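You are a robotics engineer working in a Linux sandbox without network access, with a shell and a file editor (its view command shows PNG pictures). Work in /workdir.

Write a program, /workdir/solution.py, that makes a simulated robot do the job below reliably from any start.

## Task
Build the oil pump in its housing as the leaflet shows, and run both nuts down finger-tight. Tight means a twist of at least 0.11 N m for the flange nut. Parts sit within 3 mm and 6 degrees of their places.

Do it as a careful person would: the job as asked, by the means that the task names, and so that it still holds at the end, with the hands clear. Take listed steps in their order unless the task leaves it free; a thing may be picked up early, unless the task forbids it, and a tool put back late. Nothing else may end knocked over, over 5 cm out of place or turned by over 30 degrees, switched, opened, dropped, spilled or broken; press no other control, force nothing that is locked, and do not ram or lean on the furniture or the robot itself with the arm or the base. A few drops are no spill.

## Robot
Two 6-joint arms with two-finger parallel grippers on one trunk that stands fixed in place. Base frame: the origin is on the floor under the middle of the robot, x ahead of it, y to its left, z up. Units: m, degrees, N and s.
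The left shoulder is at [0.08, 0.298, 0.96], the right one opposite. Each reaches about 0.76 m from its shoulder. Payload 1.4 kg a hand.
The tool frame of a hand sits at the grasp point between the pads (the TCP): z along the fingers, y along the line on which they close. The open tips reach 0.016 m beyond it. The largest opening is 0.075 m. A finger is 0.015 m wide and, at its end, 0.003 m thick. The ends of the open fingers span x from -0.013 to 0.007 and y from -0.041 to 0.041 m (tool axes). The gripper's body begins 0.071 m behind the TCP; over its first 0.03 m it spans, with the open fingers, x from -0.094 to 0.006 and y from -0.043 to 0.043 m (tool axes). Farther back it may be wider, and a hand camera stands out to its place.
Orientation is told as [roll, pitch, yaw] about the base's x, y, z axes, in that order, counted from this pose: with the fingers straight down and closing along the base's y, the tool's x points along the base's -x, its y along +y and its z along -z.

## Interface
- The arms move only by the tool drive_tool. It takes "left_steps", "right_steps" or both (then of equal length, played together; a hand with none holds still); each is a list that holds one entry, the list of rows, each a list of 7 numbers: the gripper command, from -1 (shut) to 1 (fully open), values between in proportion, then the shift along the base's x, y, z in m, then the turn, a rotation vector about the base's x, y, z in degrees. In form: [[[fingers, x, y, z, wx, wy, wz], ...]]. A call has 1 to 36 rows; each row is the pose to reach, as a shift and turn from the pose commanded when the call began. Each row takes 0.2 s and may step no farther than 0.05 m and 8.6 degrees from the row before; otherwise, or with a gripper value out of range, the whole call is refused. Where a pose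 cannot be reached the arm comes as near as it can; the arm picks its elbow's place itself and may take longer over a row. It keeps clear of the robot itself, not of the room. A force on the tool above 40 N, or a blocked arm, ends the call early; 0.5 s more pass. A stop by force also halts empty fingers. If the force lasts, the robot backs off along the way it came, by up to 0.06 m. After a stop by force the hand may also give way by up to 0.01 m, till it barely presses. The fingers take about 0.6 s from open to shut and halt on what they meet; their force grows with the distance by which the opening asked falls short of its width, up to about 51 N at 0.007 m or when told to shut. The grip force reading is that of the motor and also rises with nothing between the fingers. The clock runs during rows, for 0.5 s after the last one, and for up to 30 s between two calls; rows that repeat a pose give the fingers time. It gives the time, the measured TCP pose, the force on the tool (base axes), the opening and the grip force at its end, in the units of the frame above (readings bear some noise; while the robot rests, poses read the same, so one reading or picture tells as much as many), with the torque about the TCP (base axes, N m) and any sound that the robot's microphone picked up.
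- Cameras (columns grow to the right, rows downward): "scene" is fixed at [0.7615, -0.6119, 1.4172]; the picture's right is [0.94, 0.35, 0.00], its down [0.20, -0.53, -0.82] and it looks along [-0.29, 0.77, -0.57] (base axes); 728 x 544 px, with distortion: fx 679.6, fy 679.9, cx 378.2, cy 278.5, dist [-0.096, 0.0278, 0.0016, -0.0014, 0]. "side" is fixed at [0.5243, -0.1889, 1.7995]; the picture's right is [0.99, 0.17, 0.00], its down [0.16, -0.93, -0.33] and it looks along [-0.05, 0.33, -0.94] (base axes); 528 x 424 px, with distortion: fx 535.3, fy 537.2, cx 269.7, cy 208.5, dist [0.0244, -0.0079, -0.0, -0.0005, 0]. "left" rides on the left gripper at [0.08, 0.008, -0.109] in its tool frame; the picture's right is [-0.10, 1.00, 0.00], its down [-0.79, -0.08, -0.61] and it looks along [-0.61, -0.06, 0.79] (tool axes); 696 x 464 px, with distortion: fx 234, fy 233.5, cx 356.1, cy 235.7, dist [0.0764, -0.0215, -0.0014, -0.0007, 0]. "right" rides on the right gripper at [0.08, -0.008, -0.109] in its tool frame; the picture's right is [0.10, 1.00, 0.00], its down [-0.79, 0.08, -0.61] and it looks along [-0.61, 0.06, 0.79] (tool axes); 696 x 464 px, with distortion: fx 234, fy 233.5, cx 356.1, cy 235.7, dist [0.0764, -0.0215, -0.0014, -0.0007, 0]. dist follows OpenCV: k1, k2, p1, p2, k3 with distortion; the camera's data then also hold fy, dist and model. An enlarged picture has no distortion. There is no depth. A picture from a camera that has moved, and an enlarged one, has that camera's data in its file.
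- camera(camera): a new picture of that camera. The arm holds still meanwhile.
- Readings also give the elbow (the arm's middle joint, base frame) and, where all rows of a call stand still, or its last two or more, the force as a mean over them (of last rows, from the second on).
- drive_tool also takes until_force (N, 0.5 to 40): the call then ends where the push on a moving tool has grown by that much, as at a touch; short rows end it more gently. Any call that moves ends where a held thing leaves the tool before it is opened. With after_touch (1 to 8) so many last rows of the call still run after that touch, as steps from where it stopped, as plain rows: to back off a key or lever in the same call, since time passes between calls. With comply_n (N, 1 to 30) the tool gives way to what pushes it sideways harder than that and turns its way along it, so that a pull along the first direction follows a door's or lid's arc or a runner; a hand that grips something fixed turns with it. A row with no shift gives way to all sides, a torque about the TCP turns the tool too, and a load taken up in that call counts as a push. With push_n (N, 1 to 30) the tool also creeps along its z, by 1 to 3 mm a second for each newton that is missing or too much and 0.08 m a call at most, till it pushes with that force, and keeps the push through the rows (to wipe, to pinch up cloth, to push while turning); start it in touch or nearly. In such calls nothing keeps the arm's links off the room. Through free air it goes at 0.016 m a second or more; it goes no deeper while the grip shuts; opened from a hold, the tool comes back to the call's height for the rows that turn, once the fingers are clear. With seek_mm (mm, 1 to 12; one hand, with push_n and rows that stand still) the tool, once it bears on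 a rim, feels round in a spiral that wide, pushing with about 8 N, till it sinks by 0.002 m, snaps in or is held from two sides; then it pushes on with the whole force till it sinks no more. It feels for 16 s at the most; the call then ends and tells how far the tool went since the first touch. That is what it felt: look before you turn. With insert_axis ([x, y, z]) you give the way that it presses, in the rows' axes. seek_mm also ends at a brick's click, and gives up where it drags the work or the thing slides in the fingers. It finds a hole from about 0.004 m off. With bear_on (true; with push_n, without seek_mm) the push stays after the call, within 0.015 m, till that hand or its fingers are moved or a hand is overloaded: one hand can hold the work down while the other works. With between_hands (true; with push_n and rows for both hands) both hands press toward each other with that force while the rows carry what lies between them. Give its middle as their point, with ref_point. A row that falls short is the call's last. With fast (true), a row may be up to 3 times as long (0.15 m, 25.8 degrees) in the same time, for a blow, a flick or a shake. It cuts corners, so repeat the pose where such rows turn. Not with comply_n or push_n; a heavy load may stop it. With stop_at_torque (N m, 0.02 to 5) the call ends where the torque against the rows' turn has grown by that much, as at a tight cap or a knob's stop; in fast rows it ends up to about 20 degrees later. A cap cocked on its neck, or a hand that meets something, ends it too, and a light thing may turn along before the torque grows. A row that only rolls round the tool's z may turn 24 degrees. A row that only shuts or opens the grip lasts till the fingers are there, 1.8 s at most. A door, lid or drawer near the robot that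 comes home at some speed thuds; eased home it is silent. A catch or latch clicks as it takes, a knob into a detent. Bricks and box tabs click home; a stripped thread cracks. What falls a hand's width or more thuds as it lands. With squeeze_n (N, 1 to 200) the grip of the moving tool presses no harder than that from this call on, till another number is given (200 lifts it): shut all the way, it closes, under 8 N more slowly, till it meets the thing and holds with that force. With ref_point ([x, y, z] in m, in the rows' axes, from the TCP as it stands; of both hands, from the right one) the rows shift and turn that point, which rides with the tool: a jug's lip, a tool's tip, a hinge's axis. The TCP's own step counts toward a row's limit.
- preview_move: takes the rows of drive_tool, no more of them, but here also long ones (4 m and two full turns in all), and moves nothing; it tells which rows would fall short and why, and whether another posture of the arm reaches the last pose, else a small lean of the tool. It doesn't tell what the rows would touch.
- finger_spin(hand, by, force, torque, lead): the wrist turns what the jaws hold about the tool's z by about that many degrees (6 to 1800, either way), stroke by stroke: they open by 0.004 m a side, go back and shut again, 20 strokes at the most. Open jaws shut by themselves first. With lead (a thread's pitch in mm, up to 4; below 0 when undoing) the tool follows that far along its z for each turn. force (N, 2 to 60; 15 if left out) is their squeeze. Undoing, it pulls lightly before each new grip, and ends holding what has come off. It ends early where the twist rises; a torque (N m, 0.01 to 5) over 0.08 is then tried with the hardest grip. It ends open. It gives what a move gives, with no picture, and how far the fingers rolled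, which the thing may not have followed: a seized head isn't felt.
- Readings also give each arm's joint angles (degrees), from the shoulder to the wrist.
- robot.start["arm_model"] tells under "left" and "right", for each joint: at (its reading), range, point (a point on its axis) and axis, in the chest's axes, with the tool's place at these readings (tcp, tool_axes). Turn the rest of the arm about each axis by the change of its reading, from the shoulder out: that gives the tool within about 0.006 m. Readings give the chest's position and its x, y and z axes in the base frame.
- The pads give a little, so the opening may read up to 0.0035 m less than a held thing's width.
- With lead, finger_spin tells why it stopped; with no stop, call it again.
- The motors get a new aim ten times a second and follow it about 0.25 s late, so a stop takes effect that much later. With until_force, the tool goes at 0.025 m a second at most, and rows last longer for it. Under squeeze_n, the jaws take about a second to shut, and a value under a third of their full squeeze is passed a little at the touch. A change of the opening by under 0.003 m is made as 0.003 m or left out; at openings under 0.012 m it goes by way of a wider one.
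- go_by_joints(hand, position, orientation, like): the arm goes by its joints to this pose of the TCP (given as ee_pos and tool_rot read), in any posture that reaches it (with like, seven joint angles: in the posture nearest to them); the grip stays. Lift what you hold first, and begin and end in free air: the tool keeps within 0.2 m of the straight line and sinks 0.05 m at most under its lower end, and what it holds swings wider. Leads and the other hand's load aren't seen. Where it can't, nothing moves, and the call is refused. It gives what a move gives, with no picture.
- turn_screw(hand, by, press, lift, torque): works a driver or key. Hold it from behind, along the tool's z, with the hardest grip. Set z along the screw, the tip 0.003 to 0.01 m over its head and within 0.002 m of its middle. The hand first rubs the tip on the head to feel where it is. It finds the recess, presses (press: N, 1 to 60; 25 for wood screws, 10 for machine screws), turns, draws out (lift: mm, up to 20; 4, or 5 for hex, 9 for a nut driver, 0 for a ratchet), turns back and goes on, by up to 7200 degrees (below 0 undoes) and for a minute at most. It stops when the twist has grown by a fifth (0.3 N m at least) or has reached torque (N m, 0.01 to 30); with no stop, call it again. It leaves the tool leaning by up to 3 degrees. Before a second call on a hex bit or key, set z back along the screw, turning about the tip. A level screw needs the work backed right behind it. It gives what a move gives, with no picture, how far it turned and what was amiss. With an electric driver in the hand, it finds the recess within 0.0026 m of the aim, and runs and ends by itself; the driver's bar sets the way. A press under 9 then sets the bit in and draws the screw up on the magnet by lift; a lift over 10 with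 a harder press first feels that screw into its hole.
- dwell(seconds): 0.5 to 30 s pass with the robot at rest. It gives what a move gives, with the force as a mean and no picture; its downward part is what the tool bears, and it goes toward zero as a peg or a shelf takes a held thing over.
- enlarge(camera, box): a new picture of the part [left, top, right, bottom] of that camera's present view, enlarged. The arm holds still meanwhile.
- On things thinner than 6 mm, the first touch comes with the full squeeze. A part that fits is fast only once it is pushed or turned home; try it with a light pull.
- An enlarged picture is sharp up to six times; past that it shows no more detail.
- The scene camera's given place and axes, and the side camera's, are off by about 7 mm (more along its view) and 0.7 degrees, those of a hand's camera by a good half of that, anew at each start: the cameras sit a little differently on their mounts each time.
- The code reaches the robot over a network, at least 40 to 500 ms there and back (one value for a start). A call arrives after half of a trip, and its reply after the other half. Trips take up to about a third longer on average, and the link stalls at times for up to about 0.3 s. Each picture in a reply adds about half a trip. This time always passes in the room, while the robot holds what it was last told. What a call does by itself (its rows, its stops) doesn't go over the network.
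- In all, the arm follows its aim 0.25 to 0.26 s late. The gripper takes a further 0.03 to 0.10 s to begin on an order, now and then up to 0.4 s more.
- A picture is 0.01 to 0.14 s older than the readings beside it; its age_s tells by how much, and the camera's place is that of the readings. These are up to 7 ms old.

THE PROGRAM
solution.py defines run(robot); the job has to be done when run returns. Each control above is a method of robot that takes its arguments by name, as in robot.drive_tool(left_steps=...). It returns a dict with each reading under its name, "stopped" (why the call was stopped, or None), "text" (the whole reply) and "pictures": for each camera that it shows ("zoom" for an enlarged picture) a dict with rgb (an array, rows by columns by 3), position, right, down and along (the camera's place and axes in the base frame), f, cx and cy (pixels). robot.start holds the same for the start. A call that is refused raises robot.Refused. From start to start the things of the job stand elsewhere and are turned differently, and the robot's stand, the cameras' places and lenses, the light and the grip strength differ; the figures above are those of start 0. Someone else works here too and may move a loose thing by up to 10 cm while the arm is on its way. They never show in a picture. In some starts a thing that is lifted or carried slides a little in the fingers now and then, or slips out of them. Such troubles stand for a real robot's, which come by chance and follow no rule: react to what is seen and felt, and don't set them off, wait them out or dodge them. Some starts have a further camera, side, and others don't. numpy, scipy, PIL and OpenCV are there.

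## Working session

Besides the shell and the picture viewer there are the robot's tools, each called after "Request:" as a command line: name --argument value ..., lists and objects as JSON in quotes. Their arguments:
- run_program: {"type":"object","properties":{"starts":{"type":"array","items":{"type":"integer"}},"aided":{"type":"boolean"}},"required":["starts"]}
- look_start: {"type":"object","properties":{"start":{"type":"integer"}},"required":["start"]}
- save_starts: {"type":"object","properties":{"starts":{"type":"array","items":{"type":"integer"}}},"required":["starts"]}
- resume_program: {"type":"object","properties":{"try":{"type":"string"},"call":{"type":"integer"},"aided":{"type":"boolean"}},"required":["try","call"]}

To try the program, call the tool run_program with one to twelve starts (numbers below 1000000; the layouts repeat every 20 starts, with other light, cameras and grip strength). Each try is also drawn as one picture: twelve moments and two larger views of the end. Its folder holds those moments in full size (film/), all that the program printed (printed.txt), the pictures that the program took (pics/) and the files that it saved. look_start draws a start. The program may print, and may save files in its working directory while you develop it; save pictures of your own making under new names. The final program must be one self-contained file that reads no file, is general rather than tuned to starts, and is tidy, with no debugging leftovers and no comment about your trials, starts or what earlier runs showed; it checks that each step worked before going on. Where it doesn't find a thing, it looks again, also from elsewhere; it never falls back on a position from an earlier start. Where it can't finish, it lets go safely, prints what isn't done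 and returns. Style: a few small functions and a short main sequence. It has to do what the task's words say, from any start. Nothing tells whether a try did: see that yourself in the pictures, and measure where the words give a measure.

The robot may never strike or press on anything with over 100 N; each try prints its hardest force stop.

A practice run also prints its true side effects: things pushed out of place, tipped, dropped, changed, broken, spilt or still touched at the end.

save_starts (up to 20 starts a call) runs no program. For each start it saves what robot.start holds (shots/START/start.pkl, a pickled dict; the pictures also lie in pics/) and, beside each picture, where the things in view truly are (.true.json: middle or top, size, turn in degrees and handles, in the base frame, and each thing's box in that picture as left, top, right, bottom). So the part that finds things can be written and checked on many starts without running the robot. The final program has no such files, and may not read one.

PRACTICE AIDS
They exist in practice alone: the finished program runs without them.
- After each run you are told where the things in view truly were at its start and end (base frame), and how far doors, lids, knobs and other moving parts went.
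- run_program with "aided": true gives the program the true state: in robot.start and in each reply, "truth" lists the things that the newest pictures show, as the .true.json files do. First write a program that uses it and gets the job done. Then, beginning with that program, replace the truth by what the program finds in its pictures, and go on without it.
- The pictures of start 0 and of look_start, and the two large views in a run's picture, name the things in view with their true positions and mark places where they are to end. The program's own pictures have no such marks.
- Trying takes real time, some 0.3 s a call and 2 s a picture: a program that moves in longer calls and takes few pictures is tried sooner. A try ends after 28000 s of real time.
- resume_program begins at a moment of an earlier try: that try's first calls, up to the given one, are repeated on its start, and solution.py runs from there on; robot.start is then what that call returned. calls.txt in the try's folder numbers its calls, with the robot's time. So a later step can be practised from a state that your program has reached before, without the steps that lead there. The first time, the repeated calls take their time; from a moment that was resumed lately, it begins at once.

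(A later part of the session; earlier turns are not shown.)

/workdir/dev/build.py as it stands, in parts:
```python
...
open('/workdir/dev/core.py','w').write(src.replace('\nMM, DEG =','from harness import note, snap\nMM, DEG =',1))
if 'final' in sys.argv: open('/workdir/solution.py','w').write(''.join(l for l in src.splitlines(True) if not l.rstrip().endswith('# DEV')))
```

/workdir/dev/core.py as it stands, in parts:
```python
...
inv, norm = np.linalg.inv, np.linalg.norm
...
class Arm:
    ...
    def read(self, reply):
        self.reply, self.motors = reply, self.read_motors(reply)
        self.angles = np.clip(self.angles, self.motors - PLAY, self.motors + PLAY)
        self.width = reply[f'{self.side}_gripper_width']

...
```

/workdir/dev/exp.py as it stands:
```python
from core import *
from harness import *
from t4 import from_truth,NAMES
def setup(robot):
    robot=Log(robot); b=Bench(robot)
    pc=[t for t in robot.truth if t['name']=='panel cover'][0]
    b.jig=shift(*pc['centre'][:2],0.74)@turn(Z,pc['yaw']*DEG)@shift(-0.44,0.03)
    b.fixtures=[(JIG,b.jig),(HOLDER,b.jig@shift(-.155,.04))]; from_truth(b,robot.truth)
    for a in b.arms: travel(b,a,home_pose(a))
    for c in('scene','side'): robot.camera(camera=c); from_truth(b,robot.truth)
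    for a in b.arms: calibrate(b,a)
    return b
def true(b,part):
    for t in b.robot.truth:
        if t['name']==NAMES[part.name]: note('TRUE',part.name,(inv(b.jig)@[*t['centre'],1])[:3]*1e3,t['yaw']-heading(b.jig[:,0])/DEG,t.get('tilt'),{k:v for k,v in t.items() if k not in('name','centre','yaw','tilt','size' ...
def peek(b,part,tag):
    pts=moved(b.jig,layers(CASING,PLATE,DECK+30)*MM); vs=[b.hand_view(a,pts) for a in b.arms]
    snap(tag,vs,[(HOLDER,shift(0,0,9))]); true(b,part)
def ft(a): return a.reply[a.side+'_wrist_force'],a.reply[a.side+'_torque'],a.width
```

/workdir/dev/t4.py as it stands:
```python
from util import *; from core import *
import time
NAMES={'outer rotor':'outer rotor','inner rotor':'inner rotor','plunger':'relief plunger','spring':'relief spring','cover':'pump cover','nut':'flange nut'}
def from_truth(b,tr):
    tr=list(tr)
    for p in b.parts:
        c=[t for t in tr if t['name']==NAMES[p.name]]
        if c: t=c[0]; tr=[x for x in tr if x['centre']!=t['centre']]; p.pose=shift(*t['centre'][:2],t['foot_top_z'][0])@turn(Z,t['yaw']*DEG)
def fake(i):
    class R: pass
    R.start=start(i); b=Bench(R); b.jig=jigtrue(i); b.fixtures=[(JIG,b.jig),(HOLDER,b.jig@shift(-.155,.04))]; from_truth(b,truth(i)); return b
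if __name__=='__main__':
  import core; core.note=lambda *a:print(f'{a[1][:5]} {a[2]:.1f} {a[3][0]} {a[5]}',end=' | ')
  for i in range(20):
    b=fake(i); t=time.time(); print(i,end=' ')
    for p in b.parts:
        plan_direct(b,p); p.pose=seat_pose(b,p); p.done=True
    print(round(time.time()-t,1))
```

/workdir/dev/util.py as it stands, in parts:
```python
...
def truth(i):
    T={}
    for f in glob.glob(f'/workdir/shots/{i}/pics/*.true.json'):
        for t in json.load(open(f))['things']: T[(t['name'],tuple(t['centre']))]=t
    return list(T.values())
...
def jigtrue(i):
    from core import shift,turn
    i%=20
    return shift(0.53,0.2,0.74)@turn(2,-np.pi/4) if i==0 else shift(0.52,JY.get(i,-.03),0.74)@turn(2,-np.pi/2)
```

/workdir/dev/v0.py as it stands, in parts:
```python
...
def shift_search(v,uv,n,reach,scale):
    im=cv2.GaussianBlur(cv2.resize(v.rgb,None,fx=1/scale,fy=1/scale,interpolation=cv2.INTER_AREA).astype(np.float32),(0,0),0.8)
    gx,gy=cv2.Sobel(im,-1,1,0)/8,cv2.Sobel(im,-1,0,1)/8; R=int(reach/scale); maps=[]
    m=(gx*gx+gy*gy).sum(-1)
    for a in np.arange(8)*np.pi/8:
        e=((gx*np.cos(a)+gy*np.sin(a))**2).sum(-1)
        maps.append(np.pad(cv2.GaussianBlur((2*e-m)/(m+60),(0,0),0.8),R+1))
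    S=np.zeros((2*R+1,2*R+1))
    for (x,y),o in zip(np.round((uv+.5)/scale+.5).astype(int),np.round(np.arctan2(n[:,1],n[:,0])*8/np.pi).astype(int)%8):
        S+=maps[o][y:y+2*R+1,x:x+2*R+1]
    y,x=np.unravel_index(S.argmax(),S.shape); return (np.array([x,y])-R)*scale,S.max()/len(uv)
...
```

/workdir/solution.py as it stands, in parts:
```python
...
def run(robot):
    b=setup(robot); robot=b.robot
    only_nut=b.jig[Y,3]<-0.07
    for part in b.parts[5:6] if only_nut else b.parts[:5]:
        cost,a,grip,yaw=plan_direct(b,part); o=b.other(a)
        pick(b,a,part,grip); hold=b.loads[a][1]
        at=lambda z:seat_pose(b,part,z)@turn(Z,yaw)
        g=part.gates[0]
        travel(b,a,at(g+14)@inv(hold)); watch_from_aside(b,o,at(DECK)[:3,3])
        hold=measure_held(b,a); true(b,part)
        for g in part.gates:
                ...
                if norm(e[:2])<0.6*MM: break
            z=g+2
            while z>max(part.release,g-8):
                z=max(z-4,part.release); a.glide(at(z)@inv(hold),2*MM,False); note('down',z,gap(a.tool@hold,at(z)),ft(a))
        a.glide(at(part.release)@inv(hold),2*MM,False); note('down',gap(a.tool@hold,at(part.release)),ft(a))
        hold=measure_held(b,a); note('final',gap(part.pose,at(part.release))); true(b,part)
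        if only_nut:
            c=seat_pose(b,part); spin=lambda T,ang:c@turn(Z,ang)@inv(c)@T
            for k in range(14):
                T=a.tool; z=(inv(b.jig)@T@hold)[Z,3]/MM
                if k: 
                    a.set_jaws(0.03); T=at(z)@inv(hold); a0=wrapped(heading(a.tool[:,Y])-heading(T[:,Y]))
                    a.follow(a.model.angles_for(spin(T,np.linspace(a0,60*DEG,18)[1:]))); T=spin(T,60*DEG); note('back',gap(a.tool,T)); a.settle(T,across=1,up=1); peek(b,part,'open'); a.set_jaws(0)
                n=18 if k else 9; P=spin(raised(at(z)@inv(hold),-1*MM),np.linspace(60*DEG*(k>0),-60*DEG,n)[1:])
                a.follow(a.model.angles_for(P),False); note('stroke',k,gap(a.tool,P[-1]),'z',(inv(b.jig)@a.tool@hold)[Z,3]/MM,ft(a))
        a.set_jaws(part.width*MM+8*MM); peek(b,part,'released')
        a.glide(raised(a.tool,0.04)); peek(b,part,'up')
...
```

```bash
cd /workdir/runs; grep -v -e travel -e bearing 010_start7/log.txt | cut -c1-190
```

```text
[8 14] fingers 0.9384 [-3.78  3.44  5.37 -0.1   0.13 -0.05]
[20 46] fingers 0.9521 [ 3.14 -0.54 -3.15 -0.04  0.19 -0.01]
[30 75] plan outer rotor 2.2419 left 192 30 216
[32 81] look outer rotor 0.9058 [1.99 1.44 0.07 0.06 0.25 0.2 ]
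[35 86] look outer rotor 0.8797 [ 0.22  0.21 -0.53  0.13  0.12  0.02]
[37 90] at grip [ 0.17 -0.11  0.02  0.09  0.2  -0.14]
[38 92] shut 0.0509 [ 0.17 -0.11  0.02  0.09  0.2  -0.14] 60.4
[43 105] held outer rotor [0.84 0.91] [-0.28  0.05  0.13  0.13  0.07  0.11] [0.07 0.08 0.05 0.15 0.14 0.3 ]
[43 105] TRUE outer rotor [-1. -7. 63.] 216.0 1 {'foot_top_z': [0.792, 0.813]}
[55 123] held outer rotor [0.85 0.87] [-0.02  0.11  0.12 -0.05  0.05  0.06] [0.07 0.08 0.05 0.16 0.15 0.29]
[55 123] hover True [-1.09 -1.43 -2.19  0.04  0.    0.01]
[61 131] held outer rotor [0.84 0.85] [ 0.02  0.03  0.02  0.03 -0.02  0.04] [0.07 0.08 0.05 0.16 0.15 0.3 ]
[61 131] hover True [-0.48 -0.09 -2.23 -0.03  0.07 -0.09]
[62 134] down 42.5 [ 0.57 -0.61  0.38 -0.07 -0.05 -0.07] ([-6.1, 3.2, -2.3], [0.0, -0.12, 0.01], 0.0509)
[63 136] down 38.5 [ 0.35 -0.46  0.86 -0.1  -0.11 -0.07] ([1.2, 0.0, -0.6], [0.05, 0.03, 0.0], 0.0509)
[64 138] down 37.5 [ 0.34 -0.18  0.35 -0.02 -0.08  0.02] ([-2.5, 1.3, -0.5], [0.05, 0.02, 0.03], 0.0509)
[65 140] down [ 0.14 -0.41  0.34 -0.11 -0.01 -0.03] ([-3.7, 2.4, -1.6], [-0.04, 0.02, 0.05], 0.0509)
[67 140] held outer rotor [0.83 0.83] [-0.02  0.03  0.03  0.04  0.09  0.13] [0.08 0.09 0.05 0.15 0.14 0.28]
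[67 140] final [ 0.22 -0.5   0.15 -0.12 -0.11 -0.24]
[67 140] TRUE outer rotor [ 0.  0. 47.] 216.0 0 {'foot_top_z': [0.777, 0.797]}
[70 143] TRUE outer rotor [ 0.  0. 34.] 216.0 0 {'foot_top_z': [0.764, 0.784]}
[73 147] TRUE outer rotor [ 0.  0. 34.] 216.0 0 {'foot_top_z': [0.764, 0.784]}
[75 160] plan inner rotor 1.1521 left 138 30 270
[77 165] look inner rotor 0.7388 [-1.04  2.95  0.9   0.37  0.13 -0.07]
[81 172] look inner rotor 0.8833 [-0.37 -0.58  0.38  0.38  0.15  0.11]
[82 175] at grip [-0.04 -0.54 -0.02  0.07  0.03 -0.12]
[83 176] shut 0.011 [-0.04 -0.54 -0.02  0.07  0.03 -0.12] 60.1
[88 191] held inner rotor [0.86 0.96] [ 0.1   0.36  0.53 -0.01 -0.1   0.03] [0.12 0.15 0.07 0.28 0.25 0.38]
[88 191] TRUE inner rotor [ 2. -4. 83.] -90.0 0 {'foot_top_z': [0.789, 0.857]}
[96 202] held inner rotor [0.84 0.94] [ 0.12  0.04 -0.01 -0.   -0.17 -0.25] [0.12 0.14 0.07 0.27 0.25 0.35]
[96 202] hover True [-0.75 -0.61 -2.92  0.    0.06  0.14]
[100 208] held inner rotor [0.86 0.95] [ 0.01 -0.    0.05 -0.08 -0.04 -0.06] [0.12 0.15 0.07 0.28 0.26 0.35]
[100 208] hover True [-0.02 -0.16 -2.83  0.23 -0.09 -0.03]
[101 211] down 34.5 [-0.6  -0.79 -0.59 -0.04 -0.05 -0.14] ([-1.9, 1.0, -0.7], [-0.01, 0.03, -0.02], 0.0109)
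[102 213] down 30.5 [-0.4  -0.91 -0.8   0.03  0.07 -0.14] ([-1.0, 1.0, -0.7], [0.01, 0.02, 0.0], 0.0109)
[103 215] down 26.5 [ 0.35 -0.66  1.38 -0.03 -0.03 -0.07] ([-0.9, 1.3, -1.2], [-0.03, 0.05, -0.08], 0.0109)
[104 217] down [-0.57 -0.2  -0.44 -0.03 -0.03 -0.08] ([-0.7, 1.2, -0.5], [0.0, 0.09, -0.04], 0.0109)
[106 217] held inner rotor [0.87 0.91] [-0.1  -0.01  0.04 -0.03  0.12 -0.03] [0.16 0.19 0.07 0.32 0.28 0.39]
[106 217] final [-0.04 -0.1  -0.71  0.02 -0.21  0.04]
[106 217] TRUE inner rotor [ 4.  0. 53.] -90.0 0 {'foot_top_z': [0.759, 0.827]}
[109 220] TRUE inner rotor [ 4.  0. 50.] 270.0 0 {'foot_top_z': [0.757, 0.824]}
[112 225] TRUE inner rotor [ 4.  0. 50.] 270.0 0 {'foot_top_z': [0.757, 0.824]}
[114 237] plan plunger 1.9026 left 228 30 192
[116 243] look plunger 0.8176 [ 0.84  3.82  1.33  0.21 -0.08 -0.24]
[119 248] look plunger 0.875 [-0.47 -1.85 -0.31  0.25  0.01 -0.01]
[120 250] at grip [-0.2   0.21 -0.61 -0.18  0.06 -0.  ]
[121 251] shut 0.0123 [-0.35  0.2  -0.7  -0.18  0.08 -0.02] 60.1
[126 266] held plunger [0.77 0.76] [ 0.18 -0.24  0.19  0.19  0.18 -0.02] [ 0.15  0.14  0.1   0.55  0.63 19.88]
[126 266] TRUE plunger [-38.  22.  71.] 192.0 0 {'foot_top_z': [0.801, 0.821]}
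[141 290] held plunger [0.7  0.74] [-0.03 -0.04 -0.09  0.2   0.25 -0.  ] [ 0.16  0.14  0.12  0.52  0.62 17.82]
[141 290] hover False [-0.07 -0.34 -0.67 -0.21 -0.29  0.15]
[142 293] down 42.5 [-0.76 -0.36 -0.22 -0.04  0.12 -0.16] ([2.4, -1.9, -0.2], [0.05, 0.03, 0.0], 0.0123)
[143 295] down 38.5 [-0.18 -0.14  0.23  0.08  0.02 -0.04] ([-4.2, 1.7, -0.6], [0.03, -0.08, 0.02], 0.0123)
[144 297] down 37.5 [-0.45  0.01 -0.87  0.08  0.11  0.06] ([-0.1, 0.0, -0.5], [0.01, 0.08, 0.03], 0.0123)
[145 298] down [-0.44 -0.51 -0.4  -0.08  0.03 -0.15] ([-0.2, 0.1, -0.3], [0.0, 0.0, 0.02], 0.0123)
[147 298] held plunger [0.77] [ 0.02 -0.05  0.03 -0.14  0.1   0.  ] [ 0.95  0.65  0.51  0.68  0.7  22.85]
[147 298] final [-0.25 -0.38 -0.68  0.08 -0.07 -0.18]
[147 298] TRUE plunger [-40.  20.  48.] 192.0 0 {'foot_top_z': [0.778, 0.798]}
[150 301] TRUE plunger [-40.  20.  20.] 192.0 0 {'foot_top_z': [0.75, 0.77]}
[153 306] TRUE plunger [-40.  20.  20.] 192.0 0 {'foot_top_z': [0.75, 0.77]}
[155 319] plan spring 1.9453 left 222 30 204
[157 325] look spring 0.6465 [-0.51  2.5  -0.19 -0.02 -0.04 -0.21]
[160 330] look spring 0.6061 [-0.43 -0.36  0.42  0.1  -0.02  0.15]
[160 330] at grip [-0.46 -0.6  -0.52  0.09  0.04  0.15]
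[161 332] shut 0.0112 [-0.46 -0.46 -0.51  0.1   0.04  0.18] 60.7
[166 347] held spring [0.62 0.83] [-0.45  0.5   0.17  0.47 -0.28  0.01] [ 0.27  0.2   0.17  1.22  2.26 30.01]
[166 347] TRUE spring [-39.  20.  69.] 205.0 0 {'foot_top_z': [0.798, 0.82]}
[171 353] held spring [0.62 0.96] [ 0.24  0.01 -0.19  0.34 -0.07 -0.01] [ 0.22  0.17  0.18  1.01  2.02 26.62]
[171 353] hover True [-1.27 -1.95 -3.24 -0.22  0.15 -0.13]
[174 356] held spring [0.57 0.86] [ 0.08  0.07 -0.01  0.28 -0.06  0.02] [ 0.26  0.19  0.17  0.92  1.9  28.66]
[174 356] hover True [-0.39 -0.18 -2.96 -0.   -0.06  0.18]
[175 360] down 42.5 [-0.69 -0.27  0.72 -0.12 -0.07  0.16] ([-2.8, 2.9, -0.8], [-0.04, 0.01, -0.06], 0.0112)
[176 362] down 38.5 [ 0.73 -0.78  3.22 -0.08 -0.07  0.13] ([-5.8, 3.0, -1.5], [-0.08, -0.08, -0.11], 0.0112)
[177 363] down 36.5 [ 0.77 -0.71  1.21 -0.04 -0.09  0.04] ([-4.2, 3.1, -1.0], [-0.05, -0.07, -0.08], 0.0112)
[178 365] down [ 0.22 -0.47  0.59 -0.01 -0.02  0.04] ([-5.6, 3.4, -0.3], [-0.06, -0.11, -0.09], 0.0112)
[180 365] held spring [0.59] [ 0.08 -0.05  0.05  0.2  -0.02  0.01] [ 5.43  2.77  2.64  1.4   2.73 37.78]
[180 365] final [ 0.23 -0.27  0.72 -0.19 -0.03  0.01]
[180 365] TRUE spring [-40.  20.  46.] 205.0 1 {'foot_top_z': [0.775, 0.798]}
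[183 368] TRUE spring [-40.  21.  41.] 200.0 0 {'foot_top_z': [0.77, 0.792]}
[186 373] TRUE spring [-40.  21.  41.] 200.0 0 {'foot_top_z': [0.77, 0.792]}
[188 386] plan cover 1.3867 right 126 30 0
[190 392] look cover 0.9005 [-0.07  0.31 -0.33 -0.14 -0.02  0.07]
[192 395] look cover 0.9062 [-0.05 -0.09 -0.1  -0.01  0.1  -0.1 ]
[193 398] at grip [ 0.47  0.43  0.54 -0.09 -0.03 -0.17]
[194 399] shut 0.0248 [ 0.49  0.41  0.54 -0.09 -0.03 -0.18] 60.6
[199 413] held cover [0.86 0.91] [ 0.51 -0.18  0.41 -0.03 -0.21 -0.02] [0.08 0.07 0.06 0.1  0.11 0.15]
[199 413] TRUE cover [  3.  -4. 105.] 0.0 1 {'foot_top_z': [0.832, 0.858]}
[206 423] held cover [0.85 0.89] [-0.   -0.02 -0.03 -0.09 -0.03  0.09] [0.08 0.07 0.06 0.1  0.11 0.14]
[206 423] hover True [-1.44  1.22 -2.44 -0.02  0.16  0.02]
[218 441] held cover [0.89 0.92] [-0.03 -0.02 -0.02 -0.06 -0.    0.09] [0.08 0.07 0.06 0.1  0.11 0.14]
[218 441] hover True [ 0.07 -0.15 -2.31 -0.19 -0.12 -0.2 ]
[219 444] down 82.5 [-0.01  1.06  1.17  0.19 -0.2   0.16] ([2.6, 1.2, -0.4], [-0.03, 0.08, 0.03], 0.0248)
[220 446] down 78.5 [ 0.86  0.71  0.15  0.24 -0.17 -0.18] ([-4.8, -3.5, -1.7], [-0.02, -0.05, -0.05], 0.0248)
[221 448] down 74.5 [ 0.69  0.5   0.34  0.07  0.02 -0.13] ([0.6, -0.6, 0.4], [-0.08, 0.03, 0.01], 0.0248)
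[236 470] held cover [0.88 0.91] [ 0.04  0.04 -0.04 -0.02 -0.04  0.18] [0.08 0.07 0.06 0.09 0.11 0.14]
[236 470] hover False [ 0.59  0.25 -0.88  0.06 -0.07 -0.01]
[239 473] held cover [0.86 0.91] [ 0.05 -0.02 -0.01 -0.01 -0.01  0.  ] [0.08 0.07 0.06 0.09 0.11 0.14]
[239 473] hover True [-0.03 -0.05 -3.2  -0.04  0.17 -0.08]
[240 476] down 63.5 [ 0.42  0.23 -0.93  0.12 -0.07 -0.08] ([1.4, 0.9, -1.1], [-0.05, 0.09, 0.06], 0.0248)
[241 478] down 59.5 [ 0.54  0.36 -0.48  0.16 -0.14 -0.08] ([-1.4, -1.2, -1.5], [-0.03, 0.07, 0.06], 0.0248)
[242 480] down 55.5 [ 0.06  0.07 -1.3   0.    0.11 -0.07] ([-1.3, -1.1, -0.8], [-0.04, -0.01, 0.0], 0.0248)
[243 483] down [ 0.88  0.68  1.63  0.03  0.06 -0.08] ([-6.5, -4.6, -2.9], [0.01, -0.03, 0.05], 0.0248)
[245 483] held cover [0.81 0.8 ] [-0.13 -0.07  0.1   0.02 -0.03  0.05] [0.08 0.07 0.06 0.1  0.11 0.15]
[245 483] final [ 0.78  0.47  1.43 -0.01  0.08 -0.12]
[245 483] TRUE cover [ 1. -1. 56.] 0.0 0 {'foot_top_z': [0.784, 0.808]}
[248 486] TRUE cover [ 1. -1. 56.] 0.0 0 {'foot_top_z': [0.784, 0.808]}
[251 490] TRUE cover [ 1. -1. 56.] 0.0 0 {'foot_top_z': [0.784, 0.808]}
```

```bash
cd /workdir; grep -v -e bearing runs/010_start5/log.txt | tail -7| cut -c1-250; grep -v -e bearing runs/010_start17/log.txt | tail -32| cut -c1-250; python - <<'E'
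s=open('dev/exp.py').read()
a=s.index("    pc=["); b=s.index("    b.fixtures")
s=s[:a]+"    b.layout=layout_of(robot.truth); b.jig=jigtrue(b.layout)\n"+s[b:]
s+='''
from util import truth,jigtrue
def layout_of(tr): return int(np.argmax([sum(norm(np.subtract(t['centre'],u['centre']))<0.005 for t in tr for u in truth(i)) for i in range(20)]))
'''
open('dev/exp.py','w').write(s)
s=open('solution.py').read().replace("only_nut=b.jig[Y,3]<-0.07","only_nut=True").replace('range(14)','range(8)')
open('solution.py','w').write(s)
E
```

```text
[31 76] travel right 0.805 [ 2.32  2.11  2.25  0.14 -0.89  0.65]
[32 76] look outer rotor 0.8616 [ 2.72 -1.57  1.42  0.05  0.21  0.15]
[36 82] look outer rotor 0.8844 [-0.66  1.54 -0.12  0.04  0.11  0.44]
[40 88] at grip [ 0.51  0.15  0.31  0.1  -0.06  0.05]
[41 90] shut 0.0512 [ 0.46  0.15  0.3   0.1  -0.05  0.05] 50.9
[43 95] TEXT drive_tool stopped in row 7 (right hand): the held thing left the tool; the commanded pose is now the measured one ['stopped in row 7 (right hand): the held thing left the tool; the commanded pose is now the measured one']
[43 95] travel right 0.85 [195.28 193.96  -9.67  -0.09  -0.73 -17.58]
[31 84] travel right 0.82 [-0.71  2.8   0.92  0.13 -0.35  0.13]
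[32 84] look outer rotor 0.9055 [ 0.35 -0.88  0.25  0.27  0.11 -0.53]
[36 91] look outer rotor 0.9355 [-1.33  1.29 -0.32 -0.08  0.02  0.14]
[39 96] at grip [-0.45  0.06  0.03 -0.06 -0.01  0.11]
[40 98] shut 0.0509 [-0.34  0.08 -0.02 -0.06 -0.01  0.1 ] 51.4
[42 106] travel right 0.85 [ 6.57  1.25  6.43  1.09 -1.28  0.35]
[43 111] travel left 0.79 [ 1.4  -1.37  3.53 -0.37 -0.6   0.13]
[45 111] held outer rotor [0.94 0.92] [ 0.5  -0.09  0.31  0.06  0.    0.14] [0.06 0.07 0.04 0.12 0.12 0.25]
[45 111] TRUE outer rotor [ 4. -5. 62.] 71.0 2 {'foot_top_z': [0.791, 0.813]}
[52 122] held outer rotor [0.94 0.83] [-0.05  0.06 -0.11 -0.11  0.07  0.04] [0.06 0.07 0.04 0.12 0.12 0.24]
[52 122] hover True [ 1.49 -2.55 -1.62  0.2  -0.06 -0.35]
[56 126] held outer rotor [0.94 0.88] [0.02 0.03 0.   0.04 0.01 0.01] [0.06 0.07 0.04 0.12 0.12 0.24]
[56 126] hover True [-0.23  0.39 -1.53  0.32 -0.02  0.21]
[57 130] down 42.5 [ 0.52  0.61  0.49  0.22  0.18 -0.09] ([-0.5, -0.1, -0.8], [-0.01, -0.03, -0.02], 0.0509)
[58 132] down 38.5 [ 0.51  0.47  1.32  0.19  0.   -0.05] ([2.3, 0.8, -1.2], [-0.07, -0.01, 0.03], 0.0509)
[59 134] down 37.5 [ 0.06  0.16  0.14  0.11  0.09 -0.06] ([4.1, 3.3, -0.8], [-0.07, 0.03, 0.05], 0.0509)
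[60 135] down [ 0.37  0.48  0.27  0.09 -0.04 -0.05] ([-1.4, -0.4, -2.2], [0.01, -0.08, 0.04], 0.0509)
[62 135] held outer rotor [0.93 0.82] [-0.01 -0.03  0.02 -0.06  0.04  0.05] [0.06 0.08 0.04 0.12 0.11 0.23]
[62 135] final [ 0.43  0.27  0.03  0.15 -0.08 -0.15]
[62 135] TRUE outer rotor [ 0.  0. 47.] 72.0 0 {'foot_top_z': [0.777, 0.797]}
[65 138] TRUE outer rotor [ 0.  0. 34.] 72.0 0 {'foot_top_z': [0.764, 0.784]}
[68 143] TRUE outer rotor [ 0.  0. 34.] 72.0 0 {'foot_top_z': [0.764, 0.784]}
[69 150] travel left 0.79 [ 1.49  0.22  0.58  0.12 -0.19  0.06]
[70 156] travel right 0.79 [-0.19 -0.43 -3.94  0.53  0.68 -0.01]
[70 156] plan inner rotor 0.8252 right 216 30 270
[71 162] travel right 0.79 [-3.59 -2.11 -3.47 -0.24  1.02 -0.05]
[72 162] look inner rotor 0.9036 [-1.08 -1.55 -0.53 -0.21  0.04  0.18]
[76 170] look inner rotor 0.9393 [-0.69  0.63 -0.21 -0.17  0.11 -0.02]
[78 174] at grip [ 0.01  0.45  0.09 -0.09  0.06  0.  ]
[79 176] shut 0.0113 [ 0.18  0.61  0.21 -0.03  0.05 -0.09] 52.3
[81 181] TEXT drive_tool stopped in row 10 (right hand): the held thing left the tool; the commanded pose is now the measured one ['stopped in row 10 (right hand): the held thing left the tool; the commanded pose is now the measured one']
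[81 181] travel right 0.865 [ 58.27 124.68 -19.63   1.01  -1.07  22.77]
```

Request:
run_program --starts '[7,9,16]' --aided true

```text
start 7: the program ran to its end; ended at 275 s after 127 calls; force stops 0; side effects: none; picture: runs/011_start7/film.png
truly, at the start (base frame, m): outer rotor middle [0.465, 0.148, 0.75], turned 137.0 degrees; inner rotor middle [0.411, 0.329, 0.774], turned -112.0 degrees; relief plunger middle [0.406, 0.261, 0.75], turned 122.0 degrees; relief spring middle [0.567, 0.286, 0.751], turned 136.0 degrees; pump cover middle [0.471, -0.137, 0.752], turned -109.0 degrees; flange nut middle [0.623, -0.198, 0.745], turned -93.0 degrees; flange nut middle [0.578, -0.194, 0.745], turned 106.0 degrees; panel cover middle [0.49, -0.42, 0.768], turned -90.0 degrees; pump relay middle [0.63, -0.446, 0.764], turned -90.0 degrees; horn relay middle [0.63, -0.498, 0.764], turned -90.0 degrees; fan relay middle [0.63, -0.394, 0.764], turned -90.0 degrees; fan relay middle [0.63, -0.342, 0.764], turned -90.0 degrees
truly, at the end (base frame, m): outer rotor middle [0.465, 0.148, 0.75], turned 137.0 degrees; inner rotor middle [0.411, 0.329, 0.774], turned -112.0 degrees; relief plunger middle [0.406, 0.261, 0.75], turned 122.0 degrees; relief spring middle [0.567, 0.286, 0.751], turned 136.0 degrees; pump cover middle [0.471, -0.137, 0.752], turned -109.0 degrees; flange nut middle [0.382, -0.132, 0.745], turned 119.0 degrees; flange nut middle [0.578, -0.194, 0.745], turned 106.0 degrees; panel cover middle [0.49, -0.42, 0.768], turned -90.0 degrees; horn relay middle [0.63, -0.498, 0.764], turned -90.0 degrees; pump relay middle [0.63, -0.446, 0.764], turned -90.0 degrees; fan relay middle [0.63, -0.394, 0.764], turned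 -90.0 degrees; fan relay middle [0.63, -0.342, 0.764], turned -90.0 degrees

start 9: the program ran to its end; ended at 247 s after 116 calls; force stops 0; side effects: none; picture: runs/011_start9/film.png
truly, at the start (base frame, m): outer rotor middle [0.376, 0.038, 0.75], turned 9.0 degrees; inner rotor middle [0.351, -0.23, 0.774], turned 80.0 degrees; relief plunger middle [0.456, 0.03, 0.75], turned 48.0 degrees; relief spring middle [0.599, 0.089, 0.751], turned -173.0 degrees; pump cover middle [0.558, -0.301, 0.752], turned 29.0 degrees; flange nut middle [0.411, -0.279, 0.745], turned -135.0 degrees; flange nut middle [0.495, 0.002, 0.745], turned -64.0 degrees
truly, at the end (base frame, m): outer rotor middle [0.376, 0.038, 0.75], turned 9.0 degrees; inner rotor middle [0.351, -0.23, 0.774], turned 80.0 degrees; relief plunger middle [0.456, 0.03, 0.75], turned 48.0 degrees; relief spring middle [0.599, 0.089, 0.751], turned -173.0 degrees; pump cover middle [0.558, -0.301, 0.752], turned 29.0 degrees; flange nut middle [0.621, -0.158, 0.747], turned -139.0 degrees; flange nut middle [0.495, 0.002, 0.745], turned -64.0 degrees; panel cover middle [0.49, -0.57, 0.768], turned -90.0 degrees; fan relay middle [0.63, -0.492, 0.764], turned -90.0 degrees; fan relay middle [0.63, -0.544, 0.764], turned -90.0 degrees; pump relay middle [0.63, -0.596, 0.764], turned -90.0 degrees

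start 16: the program ran to its end; ended at 275 s after 118 calls; force stops 0; side effects: none; picture: runs/011_start16/film.png
truly, at the start (base frame, m): outer rotor middle [0.343, 0.042, 0.75], turned -83.0 degrees; inner rotor middle [0.466, 0.104, 0.774], turned 95.0 degrees; relief plunger middle [0.539, 0.214, 0.75], turned 86.0 degrees; relief spring middle [0.389, -0.095, 0.751], turned -44.0 degrees; pump cover middle [0.556, -0.23, 0.752], turned -74.0 degrees; flange nut middle [0.384, -0.135, 0.745], turned 53.0 degrees; flange nut middle [0.377, -0.299, 0.745], turned 33.0 degrees
truly, at the end (base frame, m): outer rotor middle [0.343, 0.042, 0.75], turned -83.0 degrees; inner rotor middle [0.466, 0.104, 0.774], turned 95.0 degrees; relief plunger middle [0.539, 0.214, 0.75], turned 86.0 degrees; relief spring middle [0.389, -0.095, 0.751], turned -44.0 degrees; pump cover middle [0.556, -0.23, 0.752], turned -74.0 degrees; flange nut middle [0.537, -0.127, 0.801], turned -125.0 degrees; flange nut middle [0.377, -0.299, 0.745], turned 33.0 degrees; panel cover middle [0.49, -0.52, 0.768], turned -90.0 degrees; fan relay middle [0.63, -0.494, 0.764], turned -90.0 degrees; fan relay middle [0.63, -0.442, 0.764], turned -90.0 degrees; pump relay middle [0.63, -0.546, 0.764], turned -90.0 degrees; horn relay middle [0.63, -0.598, 0.764], turned -90.0 degrees
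```

```bash
cd /workdir/runs; for s in 7 9 16; do grep -v -e travel -e bearing 011_start$s/log.txt | grep -v '0.74, 0.751' | cut -c1-170; done
```

```text
[8 14] fingers 0.9384 [-3.78  3.43  5.36 -0.1   0.13 -0.05]
[20 47] fingers 0.9384 [ 3.13 -0.54 -3.15 -0.04  0.19 -0.01]
[30 75] plan nut 2.2387 right 90 30 30
[32 82] look nut 0.9783 [ 1.14 -3.59  0.12 -0.02 -0.01  0.19]
[35 86] look nut 0.9493 [-0.59  2.88 -0.09 -0.06  0.1   0.64]
[37 90] at grip [ 0.02  0.   -0.24  0.1   0.11 -0.05]
[38 92] shut 0.0119 [-0.09 -0.02 -0.44  0.1   0.13 -0.05] 60.1
[43 105] held nut [0.89 0.76] [ 0.44  0.12 -0.1  -0.24  0.18 -0.01] [0.15 0.14 0.1  0.81 0.68 3.14]
[43 105] TRUE nut [45. 17. 85.] 30.0 0 {'foot_top_z': [0.819, 0.83]}
[51 117] held nut [0.89 0.77] [ 0.04 -0.02  0.04 -0.06 -0.08 -0.06] [0.15 0.13 0.09 0.72 0.62 3.  ]
[51 117] hover True [ 0.07  1.01 -1.78  0.22 -0.19  0.15]
[58 127] held nut [0.93 0.74] [-0.02 -0.02  0.01 -0.04 -0.04 -0.04] [0.15 0.13 0.09 0.71 0.61 2.87]
[58 127] hover True [-0.29 -0.18 -2.14 -0.07 -0.11  0.15]
[59 130] down 64 [ 0.65  0.39  0.48 -0.1  -0.08  0.15] ([-3.3, -2.2, -1.8], [0.04, 0.01, -0.06], 0.0119)
[60 132] down [-0.51  0.34 -0.88 -0.03  0.1   0.07] ([1.5, 0.5, -0.2], [0.04, 0.04, 0.06], 0.0119)
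[62 132] held nut [0.91 0.76] [ 0.03 -0.   -0.03 -0.02 -0.04 -0.02] [0.15 0.12 0.09 0.67 0.6  2.86]
[62 132] final [-0.23  0.37 -0.94  0.04  0.15  0.04]
[62 132] TRUE nut [48. 17. 70.] 30.0 0 {'foot_top_z': [0.804, 0.816]}
[63 136] stroke 0 [ 0.72 -1.43 -2.41 -0.06  0.39 -0.19] z 66.378 ([-5.6, -5.1, -0.7], [0.01, -0.05, 0.01], 0.0119)
[65 142] back [-0.73  0.64 -2.53 -0.31  0.3   0.26]
[72 155] stroke 1 [-0.14 -1.83 -2.01 -0.18  0.04 -0.15] z 67.3843 ([-4.2, -4.3, -0.5], [0.06, -0.02, 0.08], 0.0)
[74 161] back [ 0.65  0.17 -1.75  0.18  0.09  0.23]
[82 175] stroke 2 [ 0.54 -1.94 -0.69 -0.05 -0.04 -0.39] z 67.0683 ([1.2, -0.1, 0.3], [0.05, -0.01, 0.05], 0.0)
[84 181] back [ 0.54  0.27  0.35 -0.24 -0.22  0.37]
[88 189] stroke 3 [ 1.58 -1.    0.91  0.18 -0.34 -0.45] z 65.1443 ([1.9, 1.8, 0.2], [0.02, 0.09, 0.05], 0.0)
[90 195] back [ 0.15  0.81 -0.59  0.25  0.06  0.04]
[94 203] stroke 4 [ 1.34 -0.91 -1.37 -0.02 -0.12 -0.34] z 65.501 ([-6.9, -5.4, -1.2], [0.05, -0.02, 0.06], 0.0)
[96 209] back [ 0.38  0.11  0.15  0.2  -0.05  0.05]
[100 217] stroke 5 [ 0.77 -1.1  -1.41 -0.08 -0.02 -0.32] z 65.9037 ([-3.7, -2.6, -1.1], [0.03, -0.02, 0.1], 0.0)
[102 223] back [-1.35 -0.45 -3.18 -0.25  0.16  0.11]
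[108 234] stroke 6 [ 1.21 -1.31  1.49  0.16 -0.17 -0.38] z 63.4068 ([-1.0, 0.3, 0.1], [0.04, 0.0, 0.02], 0.0)
[110 240] back [-0.02  0.24  1.59 -0.2  -0.17  0.11]
[119 256] stroke 7 [ 1.77 -1.63  0.27  0.09 -0.09 -0.52] z 62.1319 ([-4.6, -5.2, -1.3], [0.07, -0.02, 0.13], 0.0)
[8 18] fingers 0.8767 [ 0.    1.72  1.12 -0.26  0.27  0.18]
[20 51] fingers 0.8699 [ 4.61  1.8  -8.39 -0.09  0.29  0.12]
[30 77] plan nut 1.4403 right 150 24 318
[32 83] look nut 0.9565 [ 0.06 -3.94  0.37  0.05  0.04  0.43]
[35 87] look nut 0.9275 [-0.14  0.73 -0.38  0.02  0.19  0.29]
[37 91] at grip [-0.8  -0.4  -0.15 -0.03  0.26  0.05]
[38 92] shut 0.0119 [-0.83 -0.39 -0.24 -0.02  0.28  0.06] 56.4
[43 106] held nut [0.79 0.8 ] [ 0.59  0.38  0.41 -0.17  0.36  0.07] [0.16 0.15 0.11 1.04 0.94 3.39]
[43 106] TRUE nut [45. 17. 88.] -42.0 0 {'foot_top_z': [0.823, 0.834]}
[52 119] held nut [0.83 0.74] [ 0.1   0.08 -0.07 -0.09  0.17  0.07] [0.16 0.13 0.11 0.92 0.87 3.29]
[52 119] hover True [-0.64 -0.12 -3.1   0.14 -0.18 -0.09]
[55 121] held nut [0.85 0.78] [-0.05 -0.02 -0.01 -0.07  0.09  0.09] [0.16 0.13 0.11 0.88 0.81 3.09]
[55 121] hover True [ 0.69  0.21 -2.76  0.28 -0.51 -0.18]
[59 126] held nut [0.82 0.76] [ 0.04  0.01 -0.   -0.01  0.06  0.06] [0.16 0.13 0.11 0.92 0.86 3.26]
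[59 126] hover True [-0.23 -0.08 -3.    0.22 -0.4  -0.16]
[60 129] down 64 [-1.   -0.36 -1.49  0.05  0.1  -0.07] ([0.2, 0.1, 0.2], [-0.09, 0.06, 0.05], 0.0119)
[61 130] down [-1.98 -0.96 -1.76 -0.31  0.27  0.18] ([-2.7, -1.1, 1.0], [-0.03, 0.02, 0.01], 0.0119)
[63 130] held nut [0.84 0.78] [ 0.04  0.   -0.02 -0.    0.02  0.05] [0.16 0.14 0.11 0.94 0.83 3.33]
[63 130] final [-2.39 -0.66 -1.94 -0.37  0.3   0.2 ]
[63 130] TRUE nut [47. 19. 71.] -43.0 1 {'foot_top_z': [0.805, 0.817]}
[64 134] stroke 0 [-1.79 -2.06 -0.51 -0.15  0.36 -0.26] z 65.4601 ([-2.5, -0.6, 0.2], [0.01, 0.04, 0.08], 0.0119)
[66 140] back [ 0.58  0.63  0.5  -0.12 -0.2   0.31]
[68 140] TRUE nut [ 28. 101.   7.] -49.0 101 {'foot_top_z': [0.735, 0.76]}
[70 147] stroke 1 [ 0.71 -1.21  0.69  0.31  0.04 -0.1 ] z 63.7856 ([0.3, -0.4, -0.5], [0.02, -0.01, 0.04], 0.0)
[72 154] back [-0.13  0.53 -0.28  0.02  0.11  0.37]
[74 154] TRUE nut [ 28. 101.   7.] -49.0 101 {'foot_top_z': [0.735, 0.76]}
[76 160] stroke 2 [ 0.69 -0.13  0.22  0.17 -0.18 -0.33] z 62.5608 ([-4.1, -1.5, -0.9], [0.01, -0.06, 0.07], 0.0)
[78 166] back [ 0.8  -0.18  0.59  0.24 -0.18 -0.03]
[80 166] TRUE nut [ 28. 101.   7.] -49.0 101 {'foot_top_z': [0.735, 0.76]}
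[82 173] stroke 3 [ 0.73 -1.1   0.3   0.15 -0.06 -0.16] z 61.2681 ([-2.2, 0.2, -0.6], [0.03, 0.02, 0.02], 0.0)
[84 180] back [-1.19  0.29 -0.68 -0.04 -0.14 -0.07]
[88 183] TRUE nut [ 28. 101.   7.] -49.0 101 {'foot_top_z': [0.735, 0.76]}
[90 190] stroke 4 [ 0.21 -0.42 -1.14 -0.03  0.35 -0.25] z 61.4239 ([-7.4, -2.3, -1.0], [0.02, -0.08, 0.03], 0.0)
[92 196] back [-0.02  0.03 -0.81  0.13  0.15  0.21]
[94 196] TRUE nut [ 28. 101.   7.] -49.0 101 {'foot_top_z': [0.735, 0.76]}
[96 203] stroke 5 [-0.66 -1.89 -0.71 -0.03  0.23 -0.27] z 61.143 ([-1.4, -0.3, -1.0], [0.05, -0.06, 0.01], 0.0)
[98 209] back [ 0.52 -0.28 -0.52  0.    0.12 -0.19]
[100 209] TRUE nut [ 28. 101.   7.] -49.0 101 {'foot_top_z': [0.735, 0.76]}
[102 216] stroke 6 [-2.75 -2.51 -0.85 -0.02  0.54 -0.19] z 61.0169 ([-1.1, -0.2, -0.4], [0.04, -0.04, 0.04], 0.0)
[104 222] back [-0.09  0.71 -0.03 -0.22  0.08  0.16]
[106 222] TRUE nut [ 28. 101.   7.] -49.0 101 {'foot_top_z': [0.735, 0.76]}
[108 229] stroke 7 [-3.78 -3.63  0.19 -0.36  0.65 -0.25] z 59.8455 ([-0.7, 0.0, -0.1], [0.01, -0.03, 0.08], 0.0)
[111 230] TRUE nut [ 28. 101.   7.] -49.0 101 {'foot_top_z': [0.735, 0.76]}
[114 235] TRUE nut [ 28. 101.   7.] -49.0 101 {'foot_top_z': [0.735, 0.76]}
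[8 16] fingers 0.9521 [-9.23 -1.35  7.1   0.1   0.08  0.03]
[20 51] fingers 0.8904 [ 1.3   2.22 -2.96 -0.03  0.23 -0.01]
[30 80] plan nut 1.5486 right 330 30 144
[32 86] look nut 0.9496 [ 0.98 -0.06  0.81  0.05  0.1   0.53]
[36 93] look nut 0.9638 [-0.87  1.16 -0.19 -0.07  0.19 -0.09]
[38 98] at grip [ 0.63 -0.71  0.2  -0.19 -0.14 -0.  ]
[39 99] shut 0.012 [ 0.73 -0.93  0.23 -0.2  -0.11 -0.04] 51.4
[44 113] held nut [0.82 0.75] [-0.19  0.6   0.22 -0.18  0.26  0.05] [0.17 0.14 0.1  0.83 0.7  3.48]
[44 113] TRUE nut [45. 19. 89.] 144.0 1 {'foot_top_z': [0.823, 0.835]}
[49 121] held nut [0.85 0.85] [-0.09  0.06 -0.03 -0.12  0.08  0.05] [0.15 0.13 0.09 0.71 0.61 3.01]
[49 121] hover True [ 0.47 -1.94 -3.59  0.05  0.07 -0.33]
[54 128] held nut [0.89 0.84] [-0.03  0.02  0.02  0.01 -0.    0.  ] [0.15 0.12 0.09 0.7  0.6  3.04]
[54 128] hover True [ 0.23 -0.22 -2.49 -0.01 -0.08 -0.15]
[55 132] down 64 [-0.41 -0.16 -0.23 -0.02 -0.1  -0.07] ([-0.2, 0.6, 0.7], [0.02, 0.06, 0.08], 0.012)
[56 133] down [-1.15  0.48 -0.46  0.01  0.03  0.24] ([0.3, -0.1, 0.6], [0.01, -0.04, 0.0], 0.012)
[58 133] held nut [0.91 0.86] [ 0.01  0.04 -0.01 -0.01 -0.04  0.05] [0.14 0.12 0.09 0.69 0.6  3.  ]
[58 133] final [-0.93 -0.08 -0.25  0.02  0.04  0.19]
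[58 133] TRUE nut [47. 18. 69.] 144.0 0 {'foot_top_z': [0.804, 0.815]}
[59 138] stroke 0 [ 0.67 -0.36  0.92  0.28  0.06 -0.22] z 62.3459 ([-5.6, -4.0, -0.9], [0.05, -0.02, 0.09], 0.012)
[61 145] back [ 0.75  0.5   1.14  0.04 -0.19  0.13]
[64 147] TRUE nut [47. 17. 64.] 84.0 0 {'foot_top_z': [0.798, 0.809]}
[66 154] stroke 1 [ 0.44  0.09 -0.1   0.43 -0.15 -0.7 ] z 61.457 ([1.0, -0.9, -0.5], [0.03, 0.05, 0.1], 0.012)
[68 161] back [-0.33  0.51  0.54  0.01  0.04  0.07]
[70 161] TRUE nut [47. 17. 64.] -35.0 0 {'foot_top_z': [0.798, 0.809]}
[72 169] stroke 2 [ 0.91 -0.   -0.43  0.49 -0.31 -0.63] z 60.8894 ([-1.0, -0.7, -0.4], [0.0, 0.04, 0.11], 0.012)
[74 176] back [-1.27 -0.4  -0.06  0.01 -0.    0.1 ]
[80 183] TRUE nut [47. 17. 63.] 205.0 0 {'foot_top_z': [0.798, 0.809]}
[82 191] stroke 3 [ 0.27  0.52 -0.96  0.51  0.05 -0.56] z 60.8822 ([-0.9, -0.5, -0.6], [-0.08, -0.02, 0.08], 0.012)
[84 197] back [-0.05 -0.32 -1.51 -0.1   0.03  0.07]
[88 201] TRUE nut [47. 17. 63.] 85.0 0 {'foot_top_z': [0.797, 0.808]}
[90 208] stroke 4 [ 1.05  0.2  -0.46  0.32  0.02 -0.63] z 60.3575 ([-7.2, -4.7, -1.1], [0.07, 0.1, 0.13], 0.012)
[92 215] back [ 1.17 -0.07  0.82 -0.08 -0.28  0.25]
[95 217] TRUE nut [47. 17. 62.] -35.0 0 {'foot_top_z': [0.797, 0.808]}
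[97 225] stroke 5 [ 1.48 -0.21 -0.14  0.42 -0.38 -0.69] z 59.4904 ([-3.6, -2.6, 0.3], [-0.01, 0.04, 0.09], 0.012)
[99 231] back [-0.03 -0.08  0.26 -0.17 -0.12  0.11]
[101 231] TRUE nut [47. 17. 62.] 205.0 0 {'foot_top_z': [0.796, 0.807]}
[103 239] stroke 6 [ 0.46  0.33 -0.84  0.49 -0.05 -0.68] z 59.3551 ([-3.2, -1.4, -0.8], [-0.03, 0.11, 0.07], 0.012)
[105 246] back [ 1.17 -0.28  0.17 -0.02 -0.03  0.12]
[108 247] TRUE nut [47. 17. 61.] 85.0 0 {'foot_top_z': [0.796, 0.807]}
[110 255] stroke 7 [ 0.79  0.42 -0.73  0.56 -0.48 -0.59] z 59.0859 ([0.3, 0.9, 0.2], [-0.16, 0.03, 0.08], 0.012)
[113 257] TRUE nut [47. 17. 61.] -35.0 0 {'foot_top_z': [0.796, 0.807]}
[116 262] TRUE nut [47. 17. 61.] -35.0 0 {'foot_top_z': [0.796, 0.807]}
```

```bash
cd /workdir/dev; cat > sheet.py <<'E'
import sys,glob,cv2,numpy as np
fs=[f for a in sys.argv[2:] for f in sorted(glob.glob(f'/workdir/runs/{sys.argv[1]}/snap/{a}*'))] if len(sys.argv)>2 else sorted(glob.glob('/workdir/runs/'+sys.argv[1]))
ims=[]
for f in fs:
    im=cv2.imread(f)
    for k in range(im.shape[1]//696):
        i=im[:,k*696:(k+1)*696].copy(); cv2.putText(i,f.split('/')[-3]+' '+f.split('/')[-1],(5,18),0,0.6,(0,255,255),2); ims.append(i)
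ims=ims[:20]; n=2 if len(ims)<5 else 3 if len(ims)<10 else 4
ims+=[ims[0]*0]*(-len(ims)%n); G=np.vstack([np.hstack(ims[j:j+n]) for j in range(0,len(ims),n)]); k=min(1,1800/G.shape[1])
cv2.imwrite('/workdir/view/a.png',cv2.resize(G,None,fx=k,fy=k,interpolation=cv2.INTER_AREA))
E
python sheet.py 011_start16 0032 0035 0054 0064; cp ../view/a.png ../view/b.png; python sheet.py 010_start7 0061 0100 0153 0174 0186 0251
```

```text
(no output)
```

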